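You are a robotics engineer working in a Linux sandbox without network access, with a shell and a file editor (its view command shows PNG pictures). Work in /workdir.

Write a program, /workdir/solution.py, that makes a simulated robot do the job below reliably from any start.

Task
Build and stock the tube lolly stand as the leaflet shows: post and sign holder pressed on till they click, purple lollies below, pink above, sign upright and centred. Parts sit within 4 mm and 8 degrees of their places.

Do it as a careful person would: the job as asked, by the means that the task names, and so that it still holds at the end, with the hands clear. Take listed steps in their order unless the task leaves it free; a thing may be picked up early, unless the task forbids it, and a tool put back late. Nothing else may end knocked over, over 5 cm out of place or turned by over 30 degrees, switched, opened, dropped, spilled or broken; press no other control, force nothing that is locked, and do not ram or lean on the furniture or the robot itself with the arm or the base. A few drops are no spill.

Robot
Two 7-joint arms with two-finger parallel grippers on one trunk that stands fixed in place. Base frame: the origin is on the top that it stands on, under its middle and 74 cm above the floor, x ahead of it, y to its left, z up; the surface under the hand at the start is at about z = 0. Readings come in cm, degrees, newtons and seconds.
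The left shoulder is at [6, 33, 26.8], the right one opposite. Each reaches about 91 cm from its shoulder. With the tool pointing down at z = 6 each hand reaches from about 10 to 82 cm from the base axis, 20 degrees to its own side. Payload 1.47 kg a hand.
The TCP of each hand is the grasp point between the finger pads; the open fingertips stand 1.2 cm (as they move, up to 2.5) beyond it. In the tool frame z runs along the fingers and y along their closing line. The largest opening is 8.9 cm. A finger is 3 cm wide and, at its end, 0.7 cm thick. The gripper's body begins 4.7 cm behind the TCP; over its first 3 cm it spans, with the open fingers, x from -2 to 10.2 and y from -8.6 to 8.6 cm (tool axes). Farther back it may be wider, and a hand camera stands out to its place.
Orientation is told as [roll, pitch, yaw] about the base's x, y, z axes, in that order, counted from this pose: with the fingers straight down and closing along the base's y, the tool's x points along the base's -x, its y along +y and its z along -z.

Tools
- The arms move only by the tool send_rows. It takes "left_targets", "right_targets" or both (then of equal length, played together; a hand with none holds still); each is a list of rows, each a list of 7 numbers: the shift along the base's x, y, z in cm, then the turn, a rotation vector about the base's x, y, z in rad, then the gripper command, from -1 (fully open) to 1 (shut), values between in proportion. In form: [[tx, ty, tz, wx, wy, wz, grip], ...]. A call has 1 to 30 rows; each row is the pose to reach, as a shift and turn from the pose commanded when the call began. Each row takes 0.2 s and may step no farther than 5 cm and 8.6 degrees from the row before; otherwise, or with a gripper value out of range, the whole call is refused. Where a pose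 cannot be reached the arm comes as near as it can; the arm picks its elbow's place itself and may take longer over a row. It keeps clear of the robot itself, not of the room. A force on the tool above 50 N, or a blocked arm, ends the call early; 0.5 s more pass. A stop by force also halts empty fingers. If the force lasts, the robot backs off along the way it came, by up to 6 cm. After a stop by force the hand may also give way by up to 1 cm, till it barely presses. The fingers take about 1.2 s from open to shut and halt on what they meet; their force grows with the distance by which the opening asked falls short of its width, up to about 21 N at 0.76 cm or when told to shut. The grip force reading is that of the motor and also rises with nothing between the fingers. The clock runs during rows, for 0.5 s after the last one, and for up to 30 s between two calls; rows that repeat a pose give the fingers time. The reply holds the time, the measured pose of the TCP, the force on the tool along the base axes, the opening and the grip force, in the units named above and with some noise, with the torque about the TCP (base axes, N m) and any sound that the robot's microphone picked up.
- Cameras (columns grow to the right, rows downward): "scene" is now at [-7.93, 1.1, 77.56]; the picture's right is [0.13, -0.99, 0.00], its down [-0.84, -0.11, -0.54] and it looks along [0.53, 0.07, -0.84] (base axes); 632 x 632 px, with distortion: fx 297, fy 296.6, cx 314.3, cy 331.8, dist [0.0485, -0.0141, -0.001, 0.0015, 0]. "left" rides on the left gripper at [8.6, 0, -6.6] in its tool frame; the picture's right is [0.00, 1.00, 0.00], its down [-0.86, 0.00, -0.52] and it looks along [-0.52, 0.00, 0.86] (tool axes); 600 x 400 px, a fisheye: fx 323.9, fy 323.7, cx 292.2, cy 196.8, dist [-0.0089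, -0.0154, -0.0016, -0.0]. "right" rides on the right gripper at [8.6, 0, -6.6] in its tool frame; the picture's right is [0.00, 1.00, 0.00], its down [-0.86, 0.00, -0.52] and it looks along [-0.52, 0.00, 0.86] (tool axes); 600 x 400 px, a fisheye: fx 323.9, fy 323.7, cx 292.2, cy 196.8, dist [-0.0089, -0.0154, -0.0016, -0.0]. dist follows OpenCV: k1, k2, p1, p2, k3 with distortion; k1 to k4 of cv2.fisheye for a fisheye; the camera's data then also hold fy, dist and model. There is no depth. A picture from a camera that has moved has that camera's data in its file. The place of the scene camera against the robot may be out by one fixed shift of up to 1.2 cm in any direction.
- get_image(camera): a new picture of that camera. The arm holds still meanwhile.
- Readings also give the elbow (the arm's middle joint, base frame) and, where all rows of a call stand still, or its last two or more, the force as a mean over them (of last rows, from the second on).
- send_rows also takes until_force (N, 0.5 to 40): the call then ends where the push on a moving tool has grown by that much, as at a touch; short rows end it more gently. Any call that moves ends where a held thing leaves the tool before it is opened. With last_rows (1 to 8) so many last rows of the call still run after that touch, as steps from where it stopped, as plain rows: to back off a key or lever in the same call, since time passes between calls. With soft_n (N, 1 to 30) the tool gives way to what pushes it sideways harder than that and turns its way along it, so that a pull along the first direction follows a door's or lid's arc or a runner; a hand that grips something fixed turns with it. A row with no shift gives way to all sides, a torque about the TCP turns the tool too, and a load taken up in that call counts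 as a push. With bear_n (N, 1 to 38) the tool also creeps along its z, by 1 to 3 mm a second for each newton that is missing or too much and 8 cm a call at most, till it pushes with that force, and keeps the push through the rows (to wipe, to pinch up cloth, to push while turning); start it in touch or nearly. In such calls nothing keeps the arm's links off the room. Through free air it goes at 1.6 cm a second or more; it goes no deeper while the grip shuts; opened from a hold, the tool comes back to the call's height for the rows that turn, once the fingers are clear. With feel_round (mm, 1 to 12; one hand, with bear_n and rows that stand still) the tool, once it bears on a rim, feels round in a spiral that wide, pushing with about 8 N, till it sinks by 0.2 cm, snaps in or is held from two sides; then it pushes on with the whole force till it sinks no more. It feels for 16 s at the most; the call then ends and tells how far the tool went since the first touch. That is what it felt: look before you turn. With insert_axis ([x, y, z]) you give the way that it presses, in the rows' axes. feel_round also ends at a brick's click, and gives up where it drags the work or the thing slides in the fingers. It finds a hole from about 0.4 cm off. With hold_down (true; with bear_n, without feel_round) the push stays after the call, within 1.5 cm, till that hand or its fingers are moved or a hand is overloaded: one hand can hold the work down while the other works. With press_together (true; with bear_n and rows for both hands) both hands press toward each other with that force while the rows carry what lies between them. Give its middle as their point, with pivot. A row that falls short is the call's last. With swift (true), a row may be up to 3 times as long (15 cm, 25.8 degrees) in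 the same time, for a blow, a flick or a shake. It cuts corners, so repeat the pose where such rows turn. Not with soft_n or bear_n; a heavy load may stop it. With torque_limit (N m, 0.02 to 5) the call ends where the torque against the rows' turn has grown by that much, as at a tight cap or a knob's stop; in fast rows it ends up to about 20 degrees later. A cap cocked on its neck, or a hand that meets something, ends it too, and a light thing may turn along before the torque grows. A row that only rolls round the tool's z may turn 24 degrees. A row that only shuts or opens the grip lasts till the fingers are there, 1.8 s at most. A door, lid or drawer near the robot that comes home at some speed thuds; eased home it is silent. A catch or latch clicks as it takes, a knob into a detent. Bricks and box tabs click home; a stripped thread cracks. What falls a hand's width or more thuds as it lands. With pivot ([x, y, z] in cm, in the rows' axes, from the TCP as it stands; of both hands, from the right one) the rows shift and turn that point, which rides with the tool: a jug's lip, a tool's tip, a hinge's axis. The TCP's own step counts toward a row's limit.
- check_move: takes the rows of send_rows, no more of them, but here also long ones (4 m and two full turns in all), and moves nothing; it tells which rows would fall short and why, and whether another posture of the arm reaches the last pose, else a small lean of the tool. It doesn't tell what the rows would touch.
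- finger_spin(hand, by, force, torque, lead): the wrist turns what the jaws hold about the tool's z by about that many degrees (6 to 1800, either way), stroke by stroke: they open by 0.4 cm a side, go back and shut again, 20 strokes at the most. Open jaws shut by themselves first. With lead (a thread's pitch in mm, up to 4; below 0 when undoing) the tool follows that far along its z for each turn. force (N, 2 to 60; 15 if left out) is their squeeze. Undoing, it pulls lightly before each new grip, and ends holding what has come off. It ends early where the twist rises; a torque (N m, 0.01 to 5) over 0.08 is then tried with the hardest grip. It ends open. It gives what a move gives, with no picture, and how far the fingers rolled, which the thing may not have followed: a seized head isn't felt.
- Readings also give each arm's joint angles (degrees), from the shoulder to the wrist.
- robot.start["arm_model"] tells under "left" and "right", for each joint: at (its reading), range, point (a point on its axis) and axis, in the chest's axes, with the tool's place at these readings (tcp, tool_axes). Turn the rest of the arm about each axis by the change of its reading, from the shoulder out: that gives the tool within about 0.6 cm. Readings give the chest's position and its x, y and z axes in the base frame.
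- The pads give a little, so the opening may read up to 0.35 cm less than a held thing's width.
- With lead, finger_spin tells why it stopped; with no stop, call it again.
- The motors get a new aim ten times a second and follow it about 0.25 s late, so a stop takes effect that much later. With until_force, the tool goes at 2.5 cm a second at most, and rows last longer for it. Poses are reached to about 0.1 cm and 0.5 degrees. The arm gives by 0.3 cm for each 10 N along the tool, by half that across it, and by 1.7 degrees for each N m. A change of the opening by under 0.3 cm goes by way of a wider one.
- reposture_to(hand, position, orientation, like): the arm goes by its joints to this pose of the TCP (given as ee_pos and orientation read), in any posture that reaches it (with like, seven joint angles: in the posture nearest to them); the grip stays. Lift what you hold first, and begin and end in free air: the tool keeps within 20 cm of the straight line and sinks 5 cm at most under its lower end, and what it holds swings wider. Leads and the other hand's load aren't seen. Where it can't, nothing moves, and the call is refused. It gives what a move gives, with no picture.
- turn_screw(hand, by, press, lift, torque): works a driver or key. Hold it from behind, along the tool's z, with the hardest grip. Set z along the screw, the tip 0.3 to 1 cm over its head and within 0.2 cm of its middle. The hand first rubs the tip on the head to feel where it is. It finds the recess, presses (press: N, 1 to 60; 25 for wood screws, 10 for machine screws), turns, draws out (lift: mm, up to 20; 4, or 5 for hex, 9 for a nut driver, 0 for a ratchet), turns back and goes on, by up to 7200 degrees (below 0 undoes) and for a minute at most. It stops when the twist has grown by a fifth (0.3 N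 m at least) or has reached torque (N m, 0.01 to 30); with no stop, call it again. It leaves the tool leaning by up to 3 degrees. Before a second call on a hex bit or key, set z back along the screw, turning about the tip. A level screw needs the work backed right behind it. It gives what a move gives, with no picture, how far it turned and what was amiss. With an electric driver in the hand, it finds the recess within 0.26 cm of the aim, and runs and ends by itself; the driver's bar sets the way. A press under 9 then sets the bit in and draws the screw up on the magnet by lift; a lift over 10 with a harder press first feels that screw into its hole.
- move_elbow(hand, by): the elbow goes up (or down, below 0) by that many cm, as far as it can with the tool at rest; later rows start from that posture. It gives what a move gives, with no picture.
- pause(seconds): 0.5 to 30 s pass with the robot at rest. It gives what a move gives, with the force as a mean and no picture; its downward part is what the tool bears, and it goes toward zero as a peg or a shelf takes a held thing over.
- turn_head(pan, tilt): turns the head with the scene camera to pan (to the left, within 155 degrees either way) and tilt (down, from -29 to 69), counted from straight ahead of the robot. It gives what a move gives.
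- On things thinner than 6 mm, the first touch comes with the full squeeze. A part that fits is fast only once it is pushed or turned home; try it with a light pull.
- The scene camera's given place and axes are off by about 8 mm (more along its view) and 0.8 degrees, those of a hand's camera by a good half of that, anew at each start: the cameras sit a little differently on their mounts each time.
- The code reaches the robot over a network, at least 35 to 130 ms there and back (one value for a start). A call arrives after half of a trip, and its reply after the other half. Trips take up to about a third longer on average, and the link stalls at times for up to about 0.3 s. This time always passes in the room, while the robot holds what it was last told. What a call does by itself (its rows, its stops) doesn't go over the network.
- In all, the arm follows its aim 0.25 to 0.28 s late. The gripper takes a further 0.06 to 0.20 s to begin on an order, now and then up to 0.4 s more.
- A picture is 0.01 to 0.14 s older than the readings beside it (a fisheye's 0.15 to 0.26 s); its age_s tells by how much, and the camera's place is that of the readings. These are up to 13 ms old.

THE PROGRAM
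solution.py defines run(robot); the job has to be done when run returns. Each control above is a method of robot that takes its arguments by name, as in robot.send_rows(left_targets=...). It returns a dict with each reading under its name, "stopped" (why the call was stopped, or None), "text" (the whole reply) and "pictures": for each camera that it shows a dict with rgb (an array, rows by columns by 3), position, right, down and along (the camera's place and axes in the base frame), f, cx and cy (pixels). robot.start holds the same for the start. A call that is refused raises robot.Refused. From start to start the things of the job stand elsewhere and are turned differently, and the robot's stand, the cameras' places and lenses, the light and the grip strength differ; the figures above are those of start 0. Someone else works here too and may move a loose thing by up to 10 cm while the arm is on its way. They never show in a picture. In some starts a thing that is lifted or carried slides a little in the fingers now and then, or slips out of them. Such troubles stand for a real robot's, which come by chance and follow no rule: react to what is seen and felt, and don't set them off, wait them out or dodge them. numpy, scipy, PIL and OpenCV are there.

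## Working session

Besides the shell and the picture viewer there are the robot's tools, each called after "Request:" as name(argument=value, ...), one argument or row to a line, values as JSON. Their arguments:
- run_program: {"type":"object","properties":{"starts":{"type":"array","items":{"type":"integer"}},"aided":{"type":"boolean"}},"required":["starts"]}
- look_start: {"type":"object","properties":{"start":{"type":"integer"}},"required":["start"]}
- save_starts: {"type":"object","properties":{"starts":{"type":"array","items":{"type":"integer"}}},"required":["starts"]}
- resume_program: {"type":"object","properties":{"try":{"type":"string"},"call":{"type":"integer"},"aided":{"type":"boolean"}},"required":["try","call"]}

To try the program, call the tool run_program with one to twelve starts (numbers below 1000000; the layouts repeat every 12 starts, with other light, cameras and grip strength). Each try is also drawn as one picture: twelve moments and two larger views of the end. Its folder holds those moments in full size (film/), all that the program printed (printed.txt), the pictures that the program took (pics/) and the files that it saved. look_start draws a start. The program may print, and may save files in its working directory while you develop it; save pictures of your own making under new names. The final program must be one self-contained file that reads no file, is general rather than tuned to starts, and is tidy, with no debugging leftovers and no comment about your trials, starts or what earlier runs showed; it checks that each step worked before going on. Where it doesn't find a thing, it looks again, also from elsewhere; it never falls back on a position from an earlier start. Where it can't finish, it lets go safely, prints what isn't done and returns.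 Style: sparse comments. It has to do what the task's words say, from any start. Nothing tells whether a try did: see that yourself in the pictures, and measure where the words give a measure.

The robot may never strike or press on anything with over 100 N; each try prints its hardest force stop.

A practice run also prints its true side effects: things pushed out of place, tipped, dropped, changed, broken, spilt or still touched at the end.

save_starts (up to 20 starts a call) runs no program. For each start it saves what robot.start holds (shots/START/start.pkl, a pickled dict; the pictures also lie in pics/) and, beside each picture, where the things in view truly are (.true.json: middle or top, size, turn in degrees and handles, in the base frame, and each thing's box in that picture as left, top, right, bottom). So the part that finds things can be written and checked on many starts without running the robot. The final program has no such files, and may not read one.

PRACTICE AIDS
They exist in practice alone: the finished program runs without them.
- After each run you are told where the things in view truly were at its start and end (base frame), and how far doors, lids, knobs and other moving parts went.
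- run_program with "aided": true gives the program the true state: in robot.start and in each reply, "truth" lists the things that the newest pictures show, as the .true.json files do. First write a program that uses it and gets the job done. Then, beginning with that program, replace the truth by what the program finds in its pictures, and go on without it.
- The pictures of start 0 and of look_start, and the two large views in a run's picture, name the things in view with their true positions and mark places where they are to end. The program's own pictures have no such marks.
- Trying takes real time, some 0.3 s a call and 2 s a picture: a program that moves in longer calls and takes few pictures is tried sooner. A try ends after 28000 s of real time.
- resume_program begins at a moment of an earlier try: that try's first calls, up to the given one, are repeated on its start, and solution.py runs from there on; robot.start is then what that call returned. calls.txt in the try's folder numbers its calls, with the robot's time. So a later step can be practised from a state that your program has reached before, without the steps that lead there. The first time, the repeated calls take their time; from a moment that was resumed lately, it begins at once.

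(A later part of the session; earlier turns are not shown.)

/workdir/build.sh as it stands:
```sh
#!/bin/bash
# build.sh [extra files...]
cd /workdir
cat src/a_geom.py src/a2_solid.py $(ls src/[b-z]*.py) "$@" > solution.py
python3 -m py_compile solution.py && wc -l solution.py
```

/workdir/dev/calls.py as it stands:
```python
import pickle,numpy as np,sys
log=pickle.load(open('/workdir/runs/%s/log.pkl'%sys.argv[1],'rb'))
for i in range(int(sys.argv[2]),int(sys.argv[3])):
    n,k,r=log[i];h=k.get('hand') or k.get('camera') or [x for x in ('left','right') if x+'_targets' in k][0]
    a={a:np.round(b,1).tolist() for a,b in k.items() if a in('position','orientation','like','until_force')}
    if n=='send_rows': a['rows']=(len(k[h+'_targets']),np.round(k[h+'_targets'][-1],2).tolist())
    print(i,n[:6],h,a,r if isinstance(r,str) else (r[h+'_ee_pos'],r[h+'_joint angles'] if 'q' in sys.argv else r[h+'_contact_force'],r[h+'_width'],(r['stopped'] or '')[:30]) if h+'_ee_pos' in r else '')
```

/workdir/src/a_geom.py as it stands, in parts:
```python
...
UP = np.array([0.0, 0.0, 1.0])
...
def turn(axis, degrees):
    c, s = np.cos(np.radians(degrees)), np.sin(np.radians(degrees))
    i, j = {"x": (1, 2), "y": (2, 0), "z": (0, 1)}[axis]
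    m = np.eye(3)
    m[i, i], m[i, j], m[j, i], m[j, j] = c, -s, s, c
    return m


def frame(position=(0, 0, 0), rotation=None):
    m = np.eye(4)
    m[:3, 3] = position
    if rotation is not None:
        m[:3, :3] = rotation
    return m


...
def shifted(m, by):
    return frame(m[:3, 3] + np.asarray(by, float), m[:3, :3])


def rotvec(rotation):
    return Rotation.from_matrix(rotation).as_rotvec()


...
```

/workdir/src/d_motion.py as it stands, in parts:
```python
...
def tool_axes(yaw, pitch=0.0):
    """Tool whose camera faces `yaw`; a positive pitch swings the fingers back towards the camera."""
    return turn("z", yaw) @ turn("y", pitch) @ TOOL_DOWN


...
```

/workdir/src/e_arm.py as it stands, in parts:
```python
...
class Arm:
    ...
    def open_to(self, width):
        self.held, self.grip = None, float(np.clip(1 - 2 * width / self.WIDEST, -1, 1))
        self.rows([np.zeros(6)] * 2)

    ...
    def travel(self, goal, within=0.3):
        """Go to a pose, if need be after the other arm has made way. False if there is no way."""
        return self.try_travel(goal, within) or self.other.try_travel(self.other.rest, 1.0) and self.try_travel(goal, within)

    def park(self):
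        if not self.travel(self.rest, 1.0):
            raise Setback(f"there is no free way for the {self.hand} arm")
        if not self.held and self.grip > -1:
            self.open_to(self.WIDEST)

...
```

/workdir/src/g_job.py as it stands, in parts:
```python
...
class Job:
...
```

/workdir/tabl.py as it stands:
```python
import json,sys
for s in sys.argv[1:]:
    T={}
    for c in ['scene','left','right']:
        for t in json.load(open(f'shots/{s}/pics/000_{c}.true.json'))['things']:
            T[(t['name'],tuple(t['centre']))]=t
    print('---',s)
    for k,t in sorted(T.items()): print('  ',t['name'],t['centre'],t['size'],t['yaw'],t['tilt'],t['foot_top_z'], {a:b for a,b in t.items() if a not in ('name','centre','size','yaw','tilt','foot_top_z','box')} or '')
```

```bash
cd /workdir && cat dev/lib.py dev/fake.py /tmp/t1.py; ls runs | tail -12; python3 dev/calls.py 017_start7 150 215
```

```text
import glob,pickle,time,os
for _f in sorted(glob.glob('/workdir/src/*.py'),key=lambda f:f.replace('a_','a0')): exec(compile(open(_f).read(),_f,'exec'))
np.set_printoptions(precision=2,suppress=True,linewidth=170)
def tool_of(st,h): return frame(st[h+'_ee_pos'],Rotation.from_euler('xyz',st[h+'_orientation'],degrees=True).as_matrix()@TOOL_DOWN)
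COLS=[cylinder(5,0,31,None,6,y) for y in (-33,33)]
def loadlog(path):
    log=pickle.load(open('/workdir/runs/'+path+'/log.pkl','rb'));F=iter(picfiles(path))
    for n,k,r in log:
        if n=='get_image' and 'rgb' not in r['pictures'][k['camera']]: r['pictures'][k['camera']]['rgb']=cv2.imread(next(F))[...,::-1].copy()
    return log
def logviews(path,cams=None,learn=True):
    log=loadlog(path);out=[];last=log[0][2]
    cams=cams or {h:Camera() for h in HANDS}
    for i,(n,k,r) in enumerate(log):
        if isinstance(r,dict) and 'clock' in r: last=r
        if n=='get_image':
            h=k['camera'];T=tool_of(last,h)
            v=View(r['pictures'][h],cams[h],finger_solids(T,last[h+'_width'])+COLS+TRUNK);v.hand=h;v.truth=r.get('truth');v.call=i;v.state=last;v.tool=T;out.append(v)
            if learn and len(out)<=13: v.learn_table()
    return out
KN={'foot':'weighted stand foot','tier':'upper tier','sign':'stand sign','post':'stand post','holder':'sign holder','purple':'purple tube lolly','pink':'pink tube lolly','leaflet':'leaflet','tray':'lolly tray','block':'parts block','rest':'sign rest'}
HT={'foot':1.9,'tier':1.2,'sign':4.5,'post':7.35,'holder':3.9,'purple':4,'pink':4,'tray':1.1,'block':1.3,'rest':1}
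def centre(kind,pose): return apply(pose,(9.65,0,13.3) if kind=='leaflet' else (0,0,HT[kind]))
def truths(V,kind):
    T={}
    for v in V:
        for t in v.truth or []:
            if KN[kind] in t['name']: T[tuple(t['centre'])]=t
    return list(T.values())
def err(V,kind,pose):
    c=centre(kind,pose);T=truths(V,kind)
    if not T: return None
    t=min(T,key=lambda t:np.linalg.norm(c-t['centre']))
    return np.r_[c-t['centre'],0 if kind in('purple','pink') else wrap(yaw_of(pose)-t['yaw']+(90 if kind=='leaflet' else 0),90 if kind=='tray' else 180),lean_of(pose)-t['tilt']]
def bgr(v,gain=1.4): return np.ascontiguousarray((255*(v.rgb[...,::-1]/255.)**(1/gain)).astype(np.uint8))
def tile(ims,cols,out):
    H=max(i.shape[0] for i in ims);W=max(i.shape[1] for i in ims)
    ims=[np.pad(i,((0,H-i.shape[0]),(0,W-i.shape[1]),(0,0))) for i in ims]
    while len(ims)%cols: ims.append(ims[0]*0)
    cv2.imwrite('/workdir/pics/'+out,np.vstack([np.hstack(ims[i:i+cols]) for i in range(0,len(ims),cols)]))
def draw(v,kind,pose,others=(),size=380,pad=12,gain=1.4,marks=True):
    e=Edges(v,kind,pose,2,others);pts=e.expected if len(e.expected) else v.project(pose[:3,3])[None]
    c=(pts.max(0)+pts.min(0))/2;r=(pts.max(0)-pts.min(0)).max()/2+pad;s=size/(2*r)
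    M=np.array([[-s,0,size/2+s*c[0]],[0,-s,size/2+s*c[1]]]);im=cv2.warpAffine(bgr(v,gain),M,(size,size),flags=cv2.INTER_CUBIC)
    if marks:
      for p,f,w,o in zip(e.expected,e.found,e.weight,e.outline):
        P=lambda p:tuple(int(x) for x in np.round((M@np.r_[p,1])*16))
        cv2.circle(im,P(p),20,((0,255,0) if o else (255,255,0)) if w>.3 else (0,0,255),-1,cv2.LINE_AA,4)
        if w>.3: cv2.line(im,P(p),P(f),(255,0,255),1,cv2.LINE_AA,4)
    return im
def ortho(v,o,ex,ey,w,h,s=40,grid=1.,gain=1.5):
    a=np.arange(w[0]*s,w[1]*s)/s;b=np.arange(h[1]*s,h[0]*s,-1)/s
    P=np.array(o,float)+a[None,:,None]*np.array(ex,float)+b[:,None,None]*np.array(ey,float)
    uv=v.project(P).astype(np.float32);im=cv2.remap(bgr(v,gain),uv[...,0],uv[...,1],cv2.INTER_CUBIC);ov=im.copy()
    for x in np.arange(np.ceil(w[0]/grid)*grid,w[1],grid):
        u=int(round((x-w[0])*s));cv2.line(ov,(u,0),(u,im.shape[0]),(255,0,0),1);[cv2.putText(i,'%g'%x,(u+1,10),0,.35,(0,255,255)) for i in (im,ov)]
    for y in np.arange(np.ceil(h[0]/grid)*grid,h[1],grid):
        u=int(round((h[1]-y)*s));cv2.line(ov,(0,u),(im.shape[1],u),(255,0,0),1);[cv2.putText(i,'%g'%y,(0,u-1),0,.35,(0,255,255)) for i in (im,ov)]
    return cv2.addWeighted(im,.75,ov,.25,0)
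def cams_of(m):
    cams={h:Camera() for h in HANDS}
    for h,x in zip(HANDS,np.reshape(m,(2,6))): cams[h].mount=twist(x)
    return cams
def mv(c): return np.r_[c.mount[:3,3],np.degrees(rotvec(c.mount[:3,:3]))]
def tagged(run,cams):
    V={v.call:v for v in logviews(run,cams,learn=False)};D={}
    for i,t,h,hold in pickle.load(open('/workdir/runs/%s/tags.pkl'%run,'rb')):
        V[i].hold=hold;D.setdefault(t,V[i])
    return D
def picfiles(run): return sorted([f for f in glob.glob('/workdir/runs/%s/pics/*.png'%run) if not os.path.basename(f).startswith('000_')],key=lambda f:int(os.path.basename(f).split('_')[0]))
def readpic(f):
    import json
    p=json.load(open(f[:-4]+'.json'));p['rgb']=cv2.imread(f)[...,::-1].copy();return p
def rawsheet(run,idx,cols=4,scale=.55,out='a.png'):
    F=picfiles(run);ims=[]
    for i in idx:
        im=cv2.resize((255*(cv2.imread(F[i])/255.)**(1/1.3)).astype(np.uint8),None,fx=scale,fy=scale,interpolation=cv2.INTER_AREA);cv2.putText(im,'%d %s'%(i,os.path.basename(F[i])[:-4]),(3,14),0,.45,(0,255,255));ims.append(im)
    tile(ims,cols,out)
def state_at(run,call,log=None):
    """views and table as the program had them at the first mark from this call on"""
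    marks=pickle.load(open('/workdir/runs/%s/marks.pkl'%run,'rb'));m=next(m for m in marks if m[0]>=call)
    T=Table();T.parts=[Part(k,p) for k,p,s,l in m[2] if not l];cams={h:Camera() for h in HANDS}
    for h in HANDS: cams[h].mount=m[3][h][0]
    return m,T,cams
def runviews(run,cams,lo=0,hi=10**9):
    log=pickle.load(open('/workdir/runs/'+run+'/log.pkl','rb'));F=iter(picfiles(run));out=[];last=log[0][2];n0=0
    class L: state=last
    T=Table();A={h:Arm(L,h,T) for h in HANDS};A['left'].other,A['right'].other=A['right'],A['left'];time.sleep=lambda s:None
    for i,(n,k,r) in enumerate(log):
        if isinstance(r,dict) and 'clock' in r: L.state=r
        if n=='get_image':
            f=next(F);n0+=1;h=k['camera']
            if n0>13 and not lo<=i<=hi: continue
            r['pictures'][h]['rgb']=cv2.imread(f)[...,::-1].copy();L.call=lambda *a,**k:r;A[h].camera=cams[h];v=A[h].look()
            v.hand=h;v.truth=r.get('truth');v.call=i;v.state=L.state;v.tool=A[h].tool
            if n0<=13: v.learn_table()
            if lo<=i<=hi: out.append(v)
    return out
import json,pickle
def truth_parts(s):
    V=logviews('006_start%d'%s,learn=False);T={}
    for v in V:
        for t in v.truth or []: T[(t['name'],tuple(t['centre']))]=t
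    for c in ['scene','left','right']:
        for t in json.load(open(f'/workdir/shots/{s}/pics/000_{c}.true.json'))['things']: T[(t['name'],tuple(t['centre']))]=t
    out=[]
    for t in T.values():
        k=[k for k in KN if KN[k] in t['name']]
        if not k: continue
        k=k[0];c=np.array(t['centre'])
        if k=='leaflet': P=upright(c[0]-9.65,c[1],0,t['yaw']+90)
        else:
            P=upright(*c,t['yaw'])
            if t['tilt']>30: P=LYING[s](c)
            P=P@frame((0,0,-HT[k]))
        out.append(Part(k,P))
    return out
LYING={1:lambda c:frame(c,turn('z',176)@turn('x',-92)),7:lambda c:frame(c,turn('z',-58)@turn('y',-81))}
class Fake:
    class Refused(Exception): pass
    def __init__(s,n):
        s.start=pickle.load(open('/workdir/shots/%d/start.pkl'%n,'rb'));s.C={h:Chain(s.start,h) for h in HANDS};s.st=dict(s.start);s.calls=0
    def put(s,h,q):
        P=s.C[h].forward(q)[0];s.st=dict(s.st);s.st.update({h+'_joint angles':list(q),h+'_ee_pos':P[:3,3],h+'_orientation':Rotation.from_matrix(P[:3,:3]@TOOL_DOWN).as_euler('xyz',degrees=True),'text':'','stopped':None})
    def send_rows(s,**k):
        s.calls+=1
        for h in HANDS:
            if h+'_targets' in k:
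                P=tool_of(s.st,h);q=np.array(s.st[h+'_joint angles'],float)
                for r in k[h+'_targets']:
                    q=s.C[h].solve([frame(P[:3,3]+r[:3],cv2.Rodrigues(np.array(r[3:6]))[0]@P[:3,:3])],q)[0][0]
                s.put(h,q)
                s.st[h+'_width']=max((1-r[6])*4.45,getattr(s,'w',0))
        return s.st
    def reposture_to(s,hand,position,orientation,like):
        s.calls+=1;s.put(hand,np.array(like));return s.st
exec(open('/workdir/dev/lib.py').read());exec(open('/workdir/dev/fake.py').read())
import sys
def mkjob(s):
    R=Fake(s);J=Job(R);J.table.parts=truth_parts(s);J.table.right,J.table.left=-62.5,66
    for a in J.arms: R.put(a.hand,a.chain.solve(a.rest)[0][0])
    return R,J
def show(g): return '%s %s %s cost %.1f pitch %.0f w %.1f'%(g.kind,g.source[:3,3],g.arm.hand,g.total,lean_of(g.pose@frame(rotation=TOOL_DOWN)),g.width)
def step(R,J,part,seats,say=print):
    for i in range(4):
        t=time.time();g=J.plan([part],lambda p:seats);S=seats
        if not g: S=J.spare_seats(part);g=J.plan([part],lambda p:S)
        if not g: say('  NO PLAN',part.kind,part.pose[:3,3],'%.0fs'%(time.time()-t));return False
        a=g.arm;a.open_to(g.opening);R.put(a.hand,a.chain.solve(a.rest)[0][0]);R.put(a.other.hand,Arm.TUCKED)
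        if not a.route(backed(g.source@g.pose,7)): a.shunned.append(g.source@g.pose);say('  no route',show(g));continue
        c,pose,seat=min([(*best_turn(a,part.kind,[s.pose],g.pose,g.width+.8,[part,*J.nearby(part.kind)]),s) for s in S],key=lambda c:c[0])
        if g.total>5 or S is not seats or i: say('  ',show(g),'direct' if S is seats else 'restage %s lean %.0f'%(pose[:3,3],lean_of(pose)),'%.0fs'%(time.time()-t))
        part.pose=pose
        if S is seats: part.seat=seat;return True
    return False
if __name__=='__main__':
  for s in map(int,sys.argv[1:]):
    R,J=mkjob(s);print('--',s)
    while seats:=J.empty_seats():
        seats=[x for x in seats if x.kind==seats[0].kind];loose=[p for p in J.table.all(seats[0].kind) if not p.seat]
        g=J.plan(loose,lambda p:seats) if len(loose)>1 else None;part=g.part if g else loose[0]
        if not step(R,J,part,seats): part.pose,part.seat=seats[0].pose,seats[0]
011_start3
012_start0
013_start0
013_start1
013_start3
013_start9
014_start3
015_start3
016_start3
017_start1
017_start7
017_start9
150 send_r left {'rows': (3, [-1.17, -3.91, 3.95, 0.0, 0.01, -0.0, 0.16])} ([8.05, 19.05, 13.15], [0.1, 0.6, -1.3], 3.73, '')
151 send_r left {'rows': (5, [0.0, 0.0, 12.0, 0.0, 0.0, 0.0, 0.16])} ([8.23, 18.88, 25.35], [0.1, -0.5, -0.5], 3.73, '')
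152 repost left {'position': [41.0, 33.0, 40.0], 'orientation': [-0.0, 0.0, -180.0], 'like': [0.0, -22.9, 0.0, 111.1, -0.0, 91.8, 0.0]} ([41.05, 32.98, 40.01], [0.1, -1.6, -0.1], 3.73, '')
153 send_r left {'rows': (2, [0.0, 0.0, 0.0, 0.0, 0.0, 0.0, -1.0])} ([41.05, 32.96, 40.0], [0.9, 0.1, -0.3], 8.86, '')
154 send_r left {'rows': (4, [-4.73, 5.04, -6.05, 0.0, -0.09, 0.0, -1.0])} ([36.3, 38.0, 34.03], [-1.3, 0.2, -0.2], 8.86, '')
155 get_im left {} 
156 repost left {'position': [21.5, 52.3, 32.7], 'orientation': [-0.0, 8.0, -140.0], 'like': [-53.0, -53.6, 0.0, 143.7, 1.8, 82.1, -13.1]} ([21.44, 52.22, 32.73], [-0.3, -0.2, 0.3], 8.86, '')
157 get_im left {} 
158 repost left {'position': [40.0, 50.1, 35.2], 'orientation': [0.0, 12.0, -90.0], 'like': [-19.9, -22.8, 0.0, 120.7, -11.5, 78.2, 72.1]} ([40.07, 50.06, 35.27], [0.3, -0.1, 0.7], 8.86, '')
159 get_im left {} 
160 repost left {'position': [31.7, 10.8, 37.7], 'orientation': [-0.0, -0.0, 20.0], 'like': [40.8, -25.9, 0.0, 117.2, -0.0, 88.7, -119.2]} ([31.71, 10.77, 37.79], [-0.6, -0.5, -0.3], 8.86, '')
161 get_im left {} 
162 repost left {'position': [38.0, 21.2, 35.7], 'orientation': [0.0, 5.0, -90.0], 'like': [23.5, -24.6, 0.0, 119.3, -4.6, 87.4, 113.8]} ([38.0, 21.16, 35.79], [0.1, 0.6, -0.2], 8.86, '')
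163 get_im left {} 
164 repost left {'position': [21.9, 24.4, 33.9], 'orientation': [0.0, 5.0, -130.0], 'like': [35.4, -59.8, 0.0, 141.9, -5.0, 97.5, 84.7]} ([21.91, 24.4, 33.93], [-1.0, -0.1, 0.1], 8.86, '')
165 get_im left {} 
166 repost left {'position': [34.3, 8.0, 33.9], 'orientation': [0.0, 5.0, 180.0], 'like': [43.5, -22.7, 0.0, 121.8, -3.5, 77.2, 44.2]} ([34.31, 8.04, 33.92], [-0.8, 0.4, 0.2], 8.86, '')
167 get_im left {} 
168 repost left {'position': [41.0, 33.0, 40.0], 'orientation': [-0.0, 0.0, -180.0], 'like': [0.0, -22.9, 0.0, 111.1, -0.0, 91.8, 0.0]} ([40.98, 33.16, 40.04], [-0.5, 0.3, 0.7], 8.86, '')
169 send_r right {'rows': (4, [-6.72, 0.99, -6.05, -0.01, -0.09, -0.0, -1.0])} ([34.28, -31.95, 33.94], [0.7, 1.0, -0.4], 8.86, '')
170 get_im right {} 
171 repost right {'position': [40.0, -22.8, 32.7], 'orientation': [0.0, 0.0, -90.0], 'like': [16.8, -24.1, 0.0, 124.0, 0.0, 80.1, -73.2]} ([39.96, -22.74, 32.78], [-0.1, 0.7, -0.9], 8.86, '')
172 get_im right {} 
173 repost right {'position': [31.7, -6.8, 37.7], 'orientation': [0.0, -0.0, -20.0], 'like': [45.6, -20.7, 0.0, 113.0, 0.0, 87.7, -114.4]} ([31.64, -6.76, 37.77], [-1.5, 0.9, 0.8], 8.86, '')
174 get_im right {} 
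175 repost right {'position': [36.0, -21.2, 35.7], 'orientation': [-0.0, 5.0, 90.0], 'like': [24.9, -28.1, 0.0, 121.9, -4.5, 88.4, 115.1]} ([36.0, -21.2, 35.73], [-0.8, 0.5, -0.6], 8.86, '')
176 get_im right {} 
177 repost right {'position': [35.4, -21.7, 33.4], 'orientation': [-0.0, -8.0, 165.0], 'like': [17.6, -26.1, 0.0, 123.4, 4.3, 89.4, 32.3]} ([35.42, -21.71, 33.38], [0.9, -0.1, -0.8], 8.86, '')
178 get_im right {} 
179 repost right {'position': [34.3, -4.0, 33.9], 'orientation': [-0.0, 5.0, 180.0], 'like': [47.8, -17.1, 0.0, 117.0, -3.8, 76.8, 48.5]} ([34.34, -4.03, 33.96], [0.2, 0.2, 0.3], 8.86, '')
180 get_im right {} 
181 repost right {'position': [41.0, -33.0, 40.0], 'orientation': [-0.0, 0.0, -180.0], 'like': [-0.0, -22.9, 0.0, 111.1, 0.0, 91.8, -0.0]} ([41.03, -32.98, 39.99], [0.0, 0.1, -0.5], 8.86, '')
182 send_r left {'rows': (2, [0.0, 0.0, 0.0, 0.0, 0.0, 0.0, 0.16])} ([41.01, 33.05, 40.03], [0.7, -1.3, 0.2], 3.72, '')
183 send_r left {'rows': (2, [0.0, 0.0, 0.0, 0.0, 0.0, 0.0, -1.0])} ([41.01, 33.05, 40.02], [0.8, 0.1, 0.2], 8.86, '')
184 repost left {'position': [45.0, 34.7, 35.9], 'orientation': [11.8, -16.6, 176.3], 'like': [80.0, -11.5, -80.0, 95.6, 0.0, 103.4, -0.0]} ([44.93, 34.68, 35.96], [-0.2, -0.6, -1.0], 8.86, '')
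185 repost left {'position': [44.6, 33.0, 43.9], 'orientation': [0.0, -15.0, 180.0], 'like': [160.0, 0.0, -160.0, 80.0, 0.0, 115.0, 0.0]} ([44.57, 33.02, 43.93], [-0.9, 0.7, 1.0], 8.86, '')
186 send_r right {'rows': (2, [0.0, 0.0, 0.0, 0.0, 0.0, 0.0, 0.16])} ([41.02, -33.0, 39.97], [-0.1, -0.7, -1.0], 3.69, '')
187 repost right {'position': [46.0, -5.6, 33.3], 'orientation': [28.5, -13.2, -67.6], 'like': [42.0, -16.1, -0.1, 125.7, -27.2, 49.8, -59.9]} ([46.08, -5.66, 33.3], [-0.4, 0.2, 0.5], 3.69, '')
188 repost right {'position': [8.2, 19.3, 25.2], 'orientation': [0.0, -45.0, 75.0], 'like': [83.8, -9.5, 0.0, 140.4, -54.3, 7.6, -119.8]} ([8.24, 19.26, 25.31], [-0.5, 0.2, 0.0], 3.69, '')
189 send_r right {'rows': (5, [-0.01, -0.01, -12.06, 0.0, 0.01, -0.0, 0.16])} ([8.24, 19.33, 13.32], [-0.2, 0.2, -0.2], 3.69, '')
190 get_im right {} 
191 check_ right {} 
192 send_r right {'rows': (2, [0.48, 1.95, -2.2, -0.0, -0.01, 0.0, 0.16])} ([8.7, 21.1, 10.9], [0.0, 0.3, 1.1], 3.69, '')
193 send_r right {'rows': (1, [0.02, 0.18, 0.22, 0.0, 0.0, 0.0, 0.16])} ([8.75, 21.23, 11.27], [0.2, 0.5, 0.2], 3.69, '')
194 send_r right {'until_force': 4, 'rows': (9, [0.7, 2.79, -2.97, -0.0, 0.0, -0.0, 0.16])} ([9.15, 22.87, 9.5], [-0.2, -0.5, -0.2], 3.69, '')
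195 send_r right {'until_force': 4, 'rows': (4, [0.3, 1.15, -1.2, -0.0, 0.0, 0.0, 0.16])} ([9.14, 22.86, 9.52], [-0.7, 0.5, 0.2], 3.69, '')
196 send_r right {'until_force': 4, 'rows': (4, [0.31, 1.16, -1.22, -0.0, 0.0, 0.0, 0.16])} ([9.14, 22.86, 9.51], [0.2, -0.1, -0.3], 3.69, '')
197 send_r right {'until_force': 4, 'rows': (4, [0.31, 1.16, -1.21, -0.0, 0.0, 0.0, 0.16])} ([9.14, 22.86, 9.51], [-0.3, 0.8, 0.6], 3.69, '')
198 send_r right {'rows': (2, [0.0, 0.0, 0.0, 0.0, 0.0, 0.0, 0.16])} ([9.14, 22.86, 9.51], [-0.7, 0.0, 0.3], 3.69, '')
199 send_r right {'rows': (3, [-0.97, -3.62, 3.74, -0.0, 0.0, 0.0, 0.16])} ([8.15, 19.39, 13.14], [0.9, 0.0, 0.3], 3.69, '')
200 repost left {'position': [44.5, 34.7, 37.6], 'orientation': [11.0, -14.2, 176.8], 'like': [67.4, -11.5, -67.4, 95.5, -0.0, 103.5, -0.1]} ([44.5, 34.75, 37.61], [0.8, -0.1, -0.2], 8.86, '')
201 repost left {'position': [41.0, 33.0, 40.0], 'orientation': [-0.0, 0.0, -180.0], 'like': [0.0, -22.9, 0.0, 111.1, -0.0, 91.8, 0.0]} ([40.94, 33.01, 39.98], [0.2, -0.6, 0.0], 8.86, '')Traceback (most recent call last):
  File "/workdir/dev/calls.py", line 4, in <module>
    n,k,r=log[i];h=k.get('hand') or k.get('camera') or [x for x in ('left','right') if x+'_targets' in k][0]
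          ~~~^^^
IndexError: list index out of range
```

```bash
cd /workdir && grep -v "^ *[0-9]* *\(hold\|base\)" runs/017_start7/dev.txt | cut -c1-420 | head -60; python3 tabl.py 7
```

```text
  70 STOCK 13 views; edges -52.5 66.0 [array([-0.01, -0.46, -0.14,  0.11, -0.04,  0.18]), array([-0.35, -0.3 , -0.52,  0.21, -0.11,  0.1 ])]
  70       tray  [ 32.98 -24.68   0.  ] lean 0 err[-0.02  0.32  0.    0.13  0.  ]
  70       missing [] empty 12
  70 PICK purple left [32.06 54.02  0.  ] lean 0 cost 0.0 pitch 0
  74   [check_move ['every row is in reach']]
  74    check {'stopped': None, 'text': 'every row is in reach', 'every row is in reach': ''}
  76    hover err[0.1  0.04 0.   0.   0.  ] sup [0.92] n 91
  79    picked True w 2.15
  87   [send_rows ['the left tool went since the first touch: [-0.03, 0.01, -1.2]', '(left hand): it sank and bears again, or is held from two sides']]
  87    push True off [-0.07 -0.04 -0.03] F [-0.7  0.   1.7]
  91    placed True seat err[0.02 0.02 0.   0.   0.  ] sup [0.77 0.77] n173
  91 PICK purple left [39.22 38.06  0.4 ] lean 0 cost 0.2 pitch 0
  96   [check_move ['every row is in reach']]
  96    check {'stopped': None, 'text': 'every row is in reach', 'every row is in reach': ''}
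  98    hover err[ 0.08  0.07 -0.    0.    0.  ] sup [0.88] n 91
 101    picked True w 2.16
 110   [send_rows ['the left tool went since the first touch: [-0.04, -0.35, -0.03]']]
 110    push True off [-0.05 -0.24 -0.17] F [0.4 2.2 2.3]
 114    placed True seat err[0.01 0.08 0.   0.   0.  ] sup [0.86 0.82] n164
 114 PICK purple left [51.68 37.78  0.  ] lean 0 cost 0.4 pitch 0
 119   [check_move ['every row is in reach']]
 119    check {'stopped': None, 'text': 'every row is in reach', 'every row is in reach': ''}
 121    hover err[0.09 0.06 0.   0.   0.  ] sup [0.89] n 91
 124    picked True w 2.13
 133   [send_rows ['the left tool went since the first touch: [-0.3, -0.05, 0.02]']]
 133    push True off [-0.16 -0.02  0.11] F [3.7 1.1 3.4]
 137    placed True seat err[-0.01 -0.04  0.    0.    0.  ] sup [0.84 0.74] n181
 137 PICK purple left [ 9.92 25.65  0.  ] lean 0 cost 13.1 pitch 45
 143    check {'stopped': None, 'text': "left hand would fall short: row 1 (row 1: the arm would meet the robot's body; short by 1.3 cm and 0.0 degrees; no clear posture reaches the last pose from here; it does with the tool turned by [-12.0, -5.0, -7.0] degrees about the base axes)", 'left hand would fall short': "row 1 (row 1: the arm would meet the robot's body; short by 1.3 cm and 0.0 degrees; no clear posture re
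 148   ! seize the left hand fell short by 1.3 cm and 0 degrees
 150   ! pick the left hand fell short by 1.3 cm and 0 degrees
 181 STOCK 13 views; edges -52.5 66.0 
 181       tray  [ 33.   -24.71   0.  ] lean 0 err[-0.    0.29  0.    0.23  0.  ]
 181       missing [] empty 9
 181 PICK purple left [ 9.95 25.67  0.  ] lean 0 cost 13.6 pitch 45
 182    picked False w 3.72
 182 PICK purple right [ 9.95 25.67  0.  ] lean 0 cost 18.3 pitch 45
 191    check {'stopped': None, 'text': "right hand would fall short: row 1 (row 1: the arm would meet the robot's body; short by 1.6 cm and 0.0 degrees; no clear posture reaches the last pose from here; it does with the tool turned by [-12.0, -4.0, -8.0] degrees about the base axes)", 'right hand would fall short': "row 1 (row 1: the arm would meet the robot's body; short by 1.6 cm and 0.0 degrees; no clear posture 
 197   ! seize the right hand fell short by 1.7 cm and 0 degrees
 199   ! pick the right hand fell short by 1.7 cm and 0 degrees
--- 7
   grape lolly tray [35.8, 39.4, 1.1] [13.5, 14.0, 2.2] -91.0 0 [0.0, 2.2] 
   leaflet [61.0, 4.2, 13.3] [42.0, 19.3, 26.5] -90.0 0 [0.0, 26.5] 
   pink tube lolly [14.9, -13.5, 4.0] [2.2, 2.2, 8.0] -56.0 0 [0.0, 8.0] 
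   pink tube lolly [20.8, -11.9, 4.0] [2.2, 2.2, 8.0] 109.0 0 [0.0, 8.0] 
   pink tube lolly [27.2, 1.0, 4.0] [2.2, 2.2, 8.0] 80.0 0 [0.0, 8.0] 
   pink tube lolly [27.4, -12.5, 4.0] [2.2, 2.2, 8.0] -94.0 0 [0.0, 8.0] 
   purple tube lolly [9.9, 25.6, 4.0] [2.2, 2.2, 8.0] -162.0 0 [0.0, 8.0] 
   purple tube lolly [32.0, 54.0, 4.0] [2.2, 2.2, 8.0] -80.0 0 [0.0, 8.0] 
   purple tube lolly [39.2, 38.0, 4.4] [2.2, 2.2, 8.0] 35.0 0 [0.4, 8.4] 
   purple tube lolly [51.6, 37.8, 4.0] [2.2, 2.2, 8.0] 59.0 0 [0.0, 8.0] 
   sign holder [24.3, 8.5, 1.7] [4.0, 1.6, 7.8] -58.0 81 [-0.9, 4.3] 
   stand post [16.8, 20.1, 8.2] [2.7, 2.7, 14.7] -60.0 0 [0.8, 15.5] 
   stand sign [13.3, 2.7, 5.1] [11.0, 0.3, 9.0] -98.0 0 [0.6, 9.6] 
   strawberry lolly tray [33.0, -25.0, 1.1] [13.5, 14.0, 2.2] -90.0 0 [0.0, 2.2] 
   upper tier [38.0, 22.4, 1.2] [11.4, 11.4, 2.4] 177.0 0 [0.0, 2.4] 
   weighted stand foot [39.5, 4.4, 1.9] [17.2, 17.2, 3.8] -3.0 0 [0.0, 3.8] 
```

```bash
cd /workdir && ls runs/017_start7 runs/017_start7/film | head -40; python3 dev/calls.py 017_start7 135 151 q; python3 dev/calls.py 017_start7 188 200 q
```

```text
runs/017_start7:
calls.txt
dev.txt
film
film.png
log.pkl
marks.pkl
pics
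printed.txt
solution.py

runs/017_start7/film:
00_0s.png
01_21s.png
02_41s.png
03_65s.png
04_81s.png
05_100s.png
06_154s.png
07_191s.png
08_238s.png
09_329s.png
10_387s.png
11_456s.png
135 send_r left {'rows': (4, [-0.19, 0.02, 6.0, 0.0, 0.0, 0.0, 0.32])} ([38.38, -2.36, 15.33], [42.5, 6.4, 5.5, 122.5, -2.0, 50.4, 3.4], 3.01, '')
136 get_im left {} 
137 get_im right {} 
138 repost right {'position': [41.0, -33.0, 40.0], 'orientation': [-0.0, 0.0, -180.0], 'like': [-0.0, -22.9, 0.0, 111.1, 0.0, 91.8, -0.0]} ([41.03, -32.98, 40.0], [0.4, -23.0, -0.4, 111.2, 0.1, 91.7, -0.2], 8.86, '')
139 send_r left {'rows': (2, [0.0, 0.0, 0.0, 0.0, 0.0, 0.0, 0.16])} ([38.39, -2.36, 15.29], [42.5, 6.5, 5.4, 122.4, -2.0, 50.5, 3.4], 3.73, '')
140 repost left {'position': [8.2, 19.2, 25.2], 'orientation': [-0.0, -45.0, 75.0], 'like': [95.0, -28.0, 0.0, 142.5, -7.5, 109.9, -9.7]} ([8.23, 19.26, 25.27], [92.0, -28.5, 2.7, 142.7, -7.2, 109.6, -10.9], 3.73, '')
141 send_r left {'rows': (5, [-0.03, -0.03, -12.02, 0.01, 0.0, 0.0, 0.16])} ([8.12, 19.2, 13.18], [90.2, -15.6, 4.0, 154.3, -6.8, 86.4, -8.2], 3.73, '')
142 get_im left {} 
143 check_ left {} 
144 send_r left {'rows': (2, [0.55, 1.89, -2.06, -0.01, -0.0, -0.0, 0.16])} ([8.66, 21.03, 11.21], [89.6, -17.8, 3.8, 159.7, -7.4, 81.9, -8.2], 3.73, '')
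145 send_r left {'until_force': 4, 'rows': (9, [0.74, 2.79, -2.91, 0.01, -0.0, -0.0, 0.16])} ([9.29, 22.95, 9.3], [88.7, -17.9, 3.7, 164.2, -8.5, 77.8, -7.8], 3.73, '')
146 send_r left {'until_force': 4, 'rows': (3, [0.11, 0.87, -1.0, 0.0, 0.0, -0.0, 0.16])} ([9.29, 22.95, 9.3], [88.8, -17.9, 3.7, 164.2, -8.5, 77.8, -7.8], 3.73, '')
147 send_r left {'until_force': 4, 'rows': (3, [0.11, 0.87, -1.0, 0.0, 0.01, -0.0, 0.16])} ([9.29, 22.95, 9.3], [88.8, -17.9, 3.7, 164.2, -8.5, 77.8, -7.8], 3.73, '')
148 send_r left {'until_force': 4, 'rows': (3, [0.11, 0.87, -1.0, 0.0, 0.0, -0.0, 0.16])} ([9.29, 22.95, 9.3], [88.8, -17.9, 3.7, 164.2, -8.5, 77.8, -7.8], 3.73, '')
149 send_r left {'rows': (2, [0.0, 0.0, 0.0, 0.0, 0.0, 0.0, 0.16])} ([9.29, 22.95, 9.3], [88.8, -17.9, 3.7, 164.2, -8.5, 77.8, -7.8], 3.73, '')
150 send_r left {'rows': (3, [-1.17, -3.91, 3.95, 0.0, 0.01, -0.0, 0.16])} ([8.05, 19.05, 13.15], [89.3, -15.8, 5.2, 154.3, -6.5, 86.1, -8.2], 3.73, '')
188 repost right {'position': [8.2, 19.3, 25.2], 'orientation': [0.0, -45.0, 75.0], 'like': [83.8, -9.5, 0.0, 140.4, -54.3, 7.6, -119.8]} ([8.24, 19.26, 25.31], [81.0, -9.7, 2.8, 140.5, -52.9, 7.6, -121.1], 3.69, '')
189 send_r right {'rows': (5, [-0.01, -0.01, -12.06, 0.0, 0.01, -0.0, 0.16])} ([8.24, 19.33, 13.32], [72.0, 8.1, 11.5, 131.6, -122.9, 8.2, -51.8], 3.69, '')
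190 get_im right {} 
191 check_ right {} 
192 send_r right {'rows': (2, [0.48, 1.95, -2.2, -0.0, -0.01, 0.0, 0.16])} ([8.7, 21.1, 10.9], [71.4, 14.3, 12.8, 127.6, -127.5, 10.7, -48.1], 3.69, '')
193 send_r right {'rows': (1, [0.02, 0.18, 0.22, 0.0, 0.0, 0.0, 0.16])} ([8.75, 21.23, 11.27], [71.6, 14.0, 12.4, 127.5, -126.3, 10.3, -49.3], 3.69, '')
194 send_r right {'until_force': 4, 'rows': (9, [0.7, 2.79, -2.97, -0.0, 0.0, -0.0, 0.16])} ([9.15, 22.87, 9.5], [73.6, 18.8, 10.6, 123.5, -129.5, 11.1, -46.3], 3.69, '')
195 send_r right {'until_force': 4, 'rows': (4, [0.3, 1.15, -1.2, -0.0, 0.0, 0.0, 0.16])} ([9.14, 22.86, 9.52], [73.6, 18.8, 10.6, 123.6, -129.4, 11.1, -46.4], 3.69, '')
196 send_r right {'until_force': 4, 'rows': (4, [0.31, 1.16, -1.22, -0.0, 0.0, 0.0, 0.16])} ([9.14, 22.86, 9.51], [73.6, 18.8, 10.6, 123.6, -129.4, 11.1, -46.4], 3.69, '')
197 send_r right {'until_force': 4, 'rows': (4, [0.31, 1.16, -1.21, -0.0, 0.0, 0.0, 0.16])} ([9.14, 22.86, 9.51], [73.6, 18.8, 10.6, 123.6, -129.4, 11.1, -46.4], 3.69, '')
198 send_r right {'rows': (2, [0.0, 0.0, 0.0, 0.0, 0.0, 0.0, 0.16])} ([9.14, 22.86, 9.51], [73.6, 18.8, 10.6, 123.6, -129.4, 11.1, -46.4], 3.69, '')
199 send_r right {'rows': (3, [-0.97, -3.62, 3.74, -0.0, 0.0, 0.0, 0.16])} ([8.15, 19.39, 13.14], [74.3, 8.4, 9.4, 131.4, -123.1, 8.0, -51.3], 3.69, '')
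```

```bash
cd /workdir && cat > /tmp/exp1.py <<'EOF'

import pickle
def run(robot):
    job=Job(robot);job.table.parts=[]
    for a in job.arms: a.park()
    rng=np.random.default_rng(1);out=[]
    for a,(cx,cy),base in ((job.arms[1],(6,33),80),(job.arms[0],(6,-33),-80),(job.arms[0],(0,0),-150)):
        a.travel(frame((24,0,36) if cy else (26,18,36),tool_axes(base)),1.0)
        for w in (3.7,8.9,2.0):
            a.open_to(w)
            for i in range(36 if w==3.7 else 14):
                head=base+rng.uniform(-10,35)*np.sign(base)*(1 if cy else -0.8);d=turn('z',head)[:,0]
                tilt=rng.choice([0,15,30,45,60]);spin=rng.choice([0,0,180,90,-90,30,-30])
                R=tool_axes(head,-tilt)@turn('z',spin);z=rng.choice([3,7,12])
                A=frame(np.array([cx,cy,z])-19*d,R);B=frame(np.array([cx,cy,z])-4*d,R);t=a.tool
                rows=[[*map(float,np.r_[p[:3,3]-t[:3,3],rotvec(p[:3,:3]@t[:3,:3].T)]),a.grip] for p in (shifted(A,12*UP),A,B)]
                try: r=robot.check_move(**{a.hand+'_targets':rows})['text']
                except robot.Refused as e: r='refused '+str(e)
                out.append((a.hand,(cx,cy),w,tilt,spin,A,B,r))
        a.park()
    pickle.dump(out,open('chk.pkl','wb'))
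EOF
./build.sh /tmp/exp1.py
grep "base\|hold\|push\|placed\|STOCK\|missing" runs/017_start9/dev.txt | cut -c1-150 | tail -62
```

```text
1665 solution.py
  71 STOCK 13 views; edges -57.0 62.0 [array([ 0.04, -0.39,  0.76, -0.43,  0.73,  0.06]), array([-0.71, -0.05, -0.42, -0.12, -0.32,  0.07])]
  71       missing [] empty 12
  87    base err[-0.05 -0.04  0.   -0.22  0.  ] sup [0.72 0.66] n958 moved 0.01
  87    hold err[-0.06  0.04 -0.07  0.    0.05] sup [0.79 0.  ] n59 tip moved [-0.22  0.08  0.06] swing -1.1
  89    push True off [-0.04  0.1  -0.06] F [ 0.9 -0.2  0.9]
  93    placed True seat err[ 0.01 -0.05  0.    0.    0.  ] sup [0.84 0.78] n163
 110    base err[-0.05 -0.04  0.   -0.27  0.  ] sup [0.67 0.63] n872 moved 0.00
 110    hold err[-0.03  0.08 -0.01  0.   -0.06] sup [0.76 0.13] n66 tip moved [-0.06  0.01  0.01] swing -0.8
 113    push True off [-0.01 -0.03 -0.02] F [0.2 0.  1.9]
 117    placed True seat err[-0.03 -0.06  0.    0.    0.  ] sup [0.85 0.84] n164
 136    base err[-0.04 -0.07  0.   -0.3   0.  ] sup [0.65 0.58] n938 moved 0.03
 136    hold err[-0.01  0.08 -0.1   0.    0.49] sup [0.72 0.  ] n65 tip moved [-0.18 -0.01  0.19] swing -1.5
 138    push True off [-0.07  0.21 -0.08] F [-1.1 -0.6  1.1]
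 142    placed True seat err[-0.07 -0.06  0.    0.    0.  ] sup [0.73 0.69] n165
 165    base err[-0.02 -0.04  0.   -0.29  0.  ] sup [0.68 0.6 ] n872 moved 0.04
 165    hold err[-0.09  0.08 -0.03  0.    1.26] sup [0.69 0.73] n117 tip moved [-0.2  -0.01  0.14] swing -1.3
 167    push True off [-0.02  0.05 -0.03] F [0.1 0.4 0.9]
 171    placed True seat err[-0.01  0.03  0.    0.    0.  ] sup [0.69 0.72] n180
 192    base err[-0.02 -0.09  0.   -0.58  0.  ] sup [0.66 0.59] n644 moved 0.05
 192    hold err[-0.04 -0.03  0.02  0.4   0.72] sup [0.63 0.65] n185 tip moved [-0.07  0.07 -0.04] swing -1.0
 194    push True off [-0.   -0.1   0.02] F [ 0.3 -0.6  0. ]
 196    placed True seat err[-0.02  0.01 -3.85  0.42  0.  ] sup [0.61 0.27] n190
 214    base err[-0.01 -0.07  0.   -0.8   0.  ] sup [0.61 0.49] n445 moved 0.02
 214    hold err[-0.03 -0.02 -0.04  0.11  0.24] sup [0.57 0.64] n969 tip moved [-0.04  0.01  0.02] swing 0.3
 216    push True off [ 0.01  0.11 -0.01] F [1.5 0.4 0.8]
 220    placed True seat err[-0.06  0.01 -0.   -0.13  0.  ] sup [0.74 0.61] n1191
 220 PICK holder right [ 29.29 -15.79   0.  ] lean 0 cost 1.1 pitch 0
 238    base err[-0.08 -0.02 -0.   -0.16  0.  ] sup [0.55 0.58] n828 moved 0.04
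 238    hold err[-0.04  0.06 -0.13  0.13 -0.93] sup [0.22 0.48] n207 tip moved [-0.08 -0.06  0.2 ] swing -0.3
 240    push True off [-0.    0.   -0.07] F [ 0.5  0.2 -0.2]
 242    placed True seat err[ 0.02  0.08 -3.54 -0.16 -1.  ] sup [0.2 0.5] n216
 264    base err[-0.09 -0.03 -0.    0.06  0.  ] sup [0.69 0.52] n692 moved 0.01
 264    hold err[-0.03 -0.02  0.04  0.    1.58] sup [0.43 0.4 ] n44 tip moved [-0.19  0.03 -0.07] swing -1.5
 267    push True off [-0.52  0.36 -0.07] F [ 1.3 -1.   5.1]
 271    placed True seat err[-0.   -0.06  0.    0.    0.  ] sup [0.83 0.8 ] n122
 290    base err[-0.14  0.02 -0.    0.45  0.  ] sup [0.56 0.42] n569 moved 0.07
 290    hold err[-0.16 -0.12 -0.1   0.    0.19] sup [0.93 0.21] n40 tip moved [-0.27  0.01  0.11] swing -1.2
 292    push True off [-0.04 -0.16 -0.23] F [0.5 0.  0. ]
 296    placed True seat err[-0.   -0.01  0.    0.   -1.  ] sup [0.69 0.81] n118
 313    base err[-0.07 -0.03 -0.    0.01 -1.  ] sup [0.62 0.47] n697 moved 0.06
 313    hold err[-0.02 -0.13  0.13  0.    1.73] sup [0.76 0.  ] n72 tip moved [-0.08  0.1  -0.09] swing -1.7
 315    push True off [-0.34 -0.21  0.12] F [ 2.9 -3.9  6.1]
 319    placed True seat err[-0.03 -0.06  0.    0.    0.  ] sup [0.81 0.82] n171
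 340    base err[-0.02 -0.07 -0.    1.45  0.  ] sup [0.34 0.5 ] n612 moved 0.06
 340    hold err[-0.13 -0.12 -0.22  0.    0.89] sup [0.94 0.  ] n85 tip moved [-0.29 -0.01  0.18] swing -0.8
 342    push True off [-0.36 -0.1  -0.16] F [3.5 2.2 4.1]
 347    placed True seat err[-0.01 -0.03  0.    0.    0.  ] sup [0.86 0.68] n175
 374    base err[-0.04 -0.06 -0.   -1.79  0.  ] sup [0.42 0.29] n441 moved 0.10
 374    hold err[-0.01 -0.06  0.07 -0.23  0.32] sup [0.65 0.82] n358 tip moved [ 0.15  0.02 -0.07] swing 0.0
 376    push True off [-0.02 -0.05  0.22] F [ 0.3 -0.5  0.2]
 380    placed True seat err[-0.28 -0.01 -0.2   2.13 -1.  ] sup [0.75 0.61] n348
 423 STOCK 13 views; edges -57.0 62.0 
 423       missing [] empty 0
```

Request:
run_program(
  starts=[7],
)

```text
start 7: the program ran to its end; ended at 74 s after 219 calls; force stops 0; side effects: none; picture: runs/018_start7/film.png
truly, at the start (base frame, cm): weighted stand foot middle [39.5, 4.4, 1.9], turned -3.0 degrees; upper tier middle [38.0, 22.4, 1.2], turned 177.0 degrees; stand sign middle [13.3, 2.7, 5.1], turned -98.0 degrees; purple tube lolly middle [39.2, 38.0, 4.4], turned 35.0 degrees; purple tube lolly middle [51.6, 37.8, 4.0], turned 59.0 degrees; purple tube lolly middle [9.9, 25.6, 4.0], turned -162.0 degrees; purple tube lolly middle [32.0, 54.0, 4.0], turned -80.0 degrees; pink tube lolly middle [20.8, -11.9, 4.0], turned 109.0 degrees; pink tube lolly middle [27.2, 1.0, 4.0], turned 80.0 degrees; pink tube lolly middle [14.9, -13.5, 4.0], turned -56.0 degrees; pink tube lolly middle [27.4, -12.5, 4.0], turned -94.0 degrees; stand post middle [16.8, 20.1, 8.2], turned -60.0 degrees; sign holder middle [24.3, 8.5, 1.7], turned -58.0 degrees; grape lolly tray middle [35.8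, 39.4, 1.1], turned -91.0 degrees; leaflet middle [61.0, 4.2, 13.3], turned -90.0 degrees; strawberry lolly tray middle [33.0, -25.0, 1.1], turned -90.0 degrees
truly, at the end (base frame, cm): weighted stand foot middle [39.5, 4.4, 1.9], turned -3.0 degrees; upper tier middle [38.0, 22.4, 1.2], turned 177.0 degrees; stand sign middle [13.3, 2.7, 5.1], turned -98.0 degrees; purple tube lolly middle [39.2, 38.0, 4.4], turned 35.0 degrees; purple tube lolly middle [51.6, 37.8, 4.0], turned 59.0 degrees; purple tube lolly middle [9.9, 25.6, 4.0], turned -162.0 degrees; purple tube lolly middle [32.0, 54.0, 4.0], turned -80.0 degrees; pink tube lolly middle [20.8, -11.9, 4.0], turned 109.0 degrees; pink tube lolly middle [27.2, 1.0, 4.0], turned 80.0 degrees; pink tube lolly middle [14.9, -13.5, 4.0], turned -56.0 degrees; pink tube lolly middle [27.4, -12.5, 4.0], turned -94.0 degrees; stand post middle [16.8, 20.1, 8.2], turned -60.0 degrees; sign holder middle [24.3, 8.5, 1.7], turned -58.0 degrees; grape lolly tray middle [35.8, 39.4, 1.1], turned -91.0 degrees; strawberry lolly tray middle [33.0, -25.0, 1.1], turned -90.0 degrees
```

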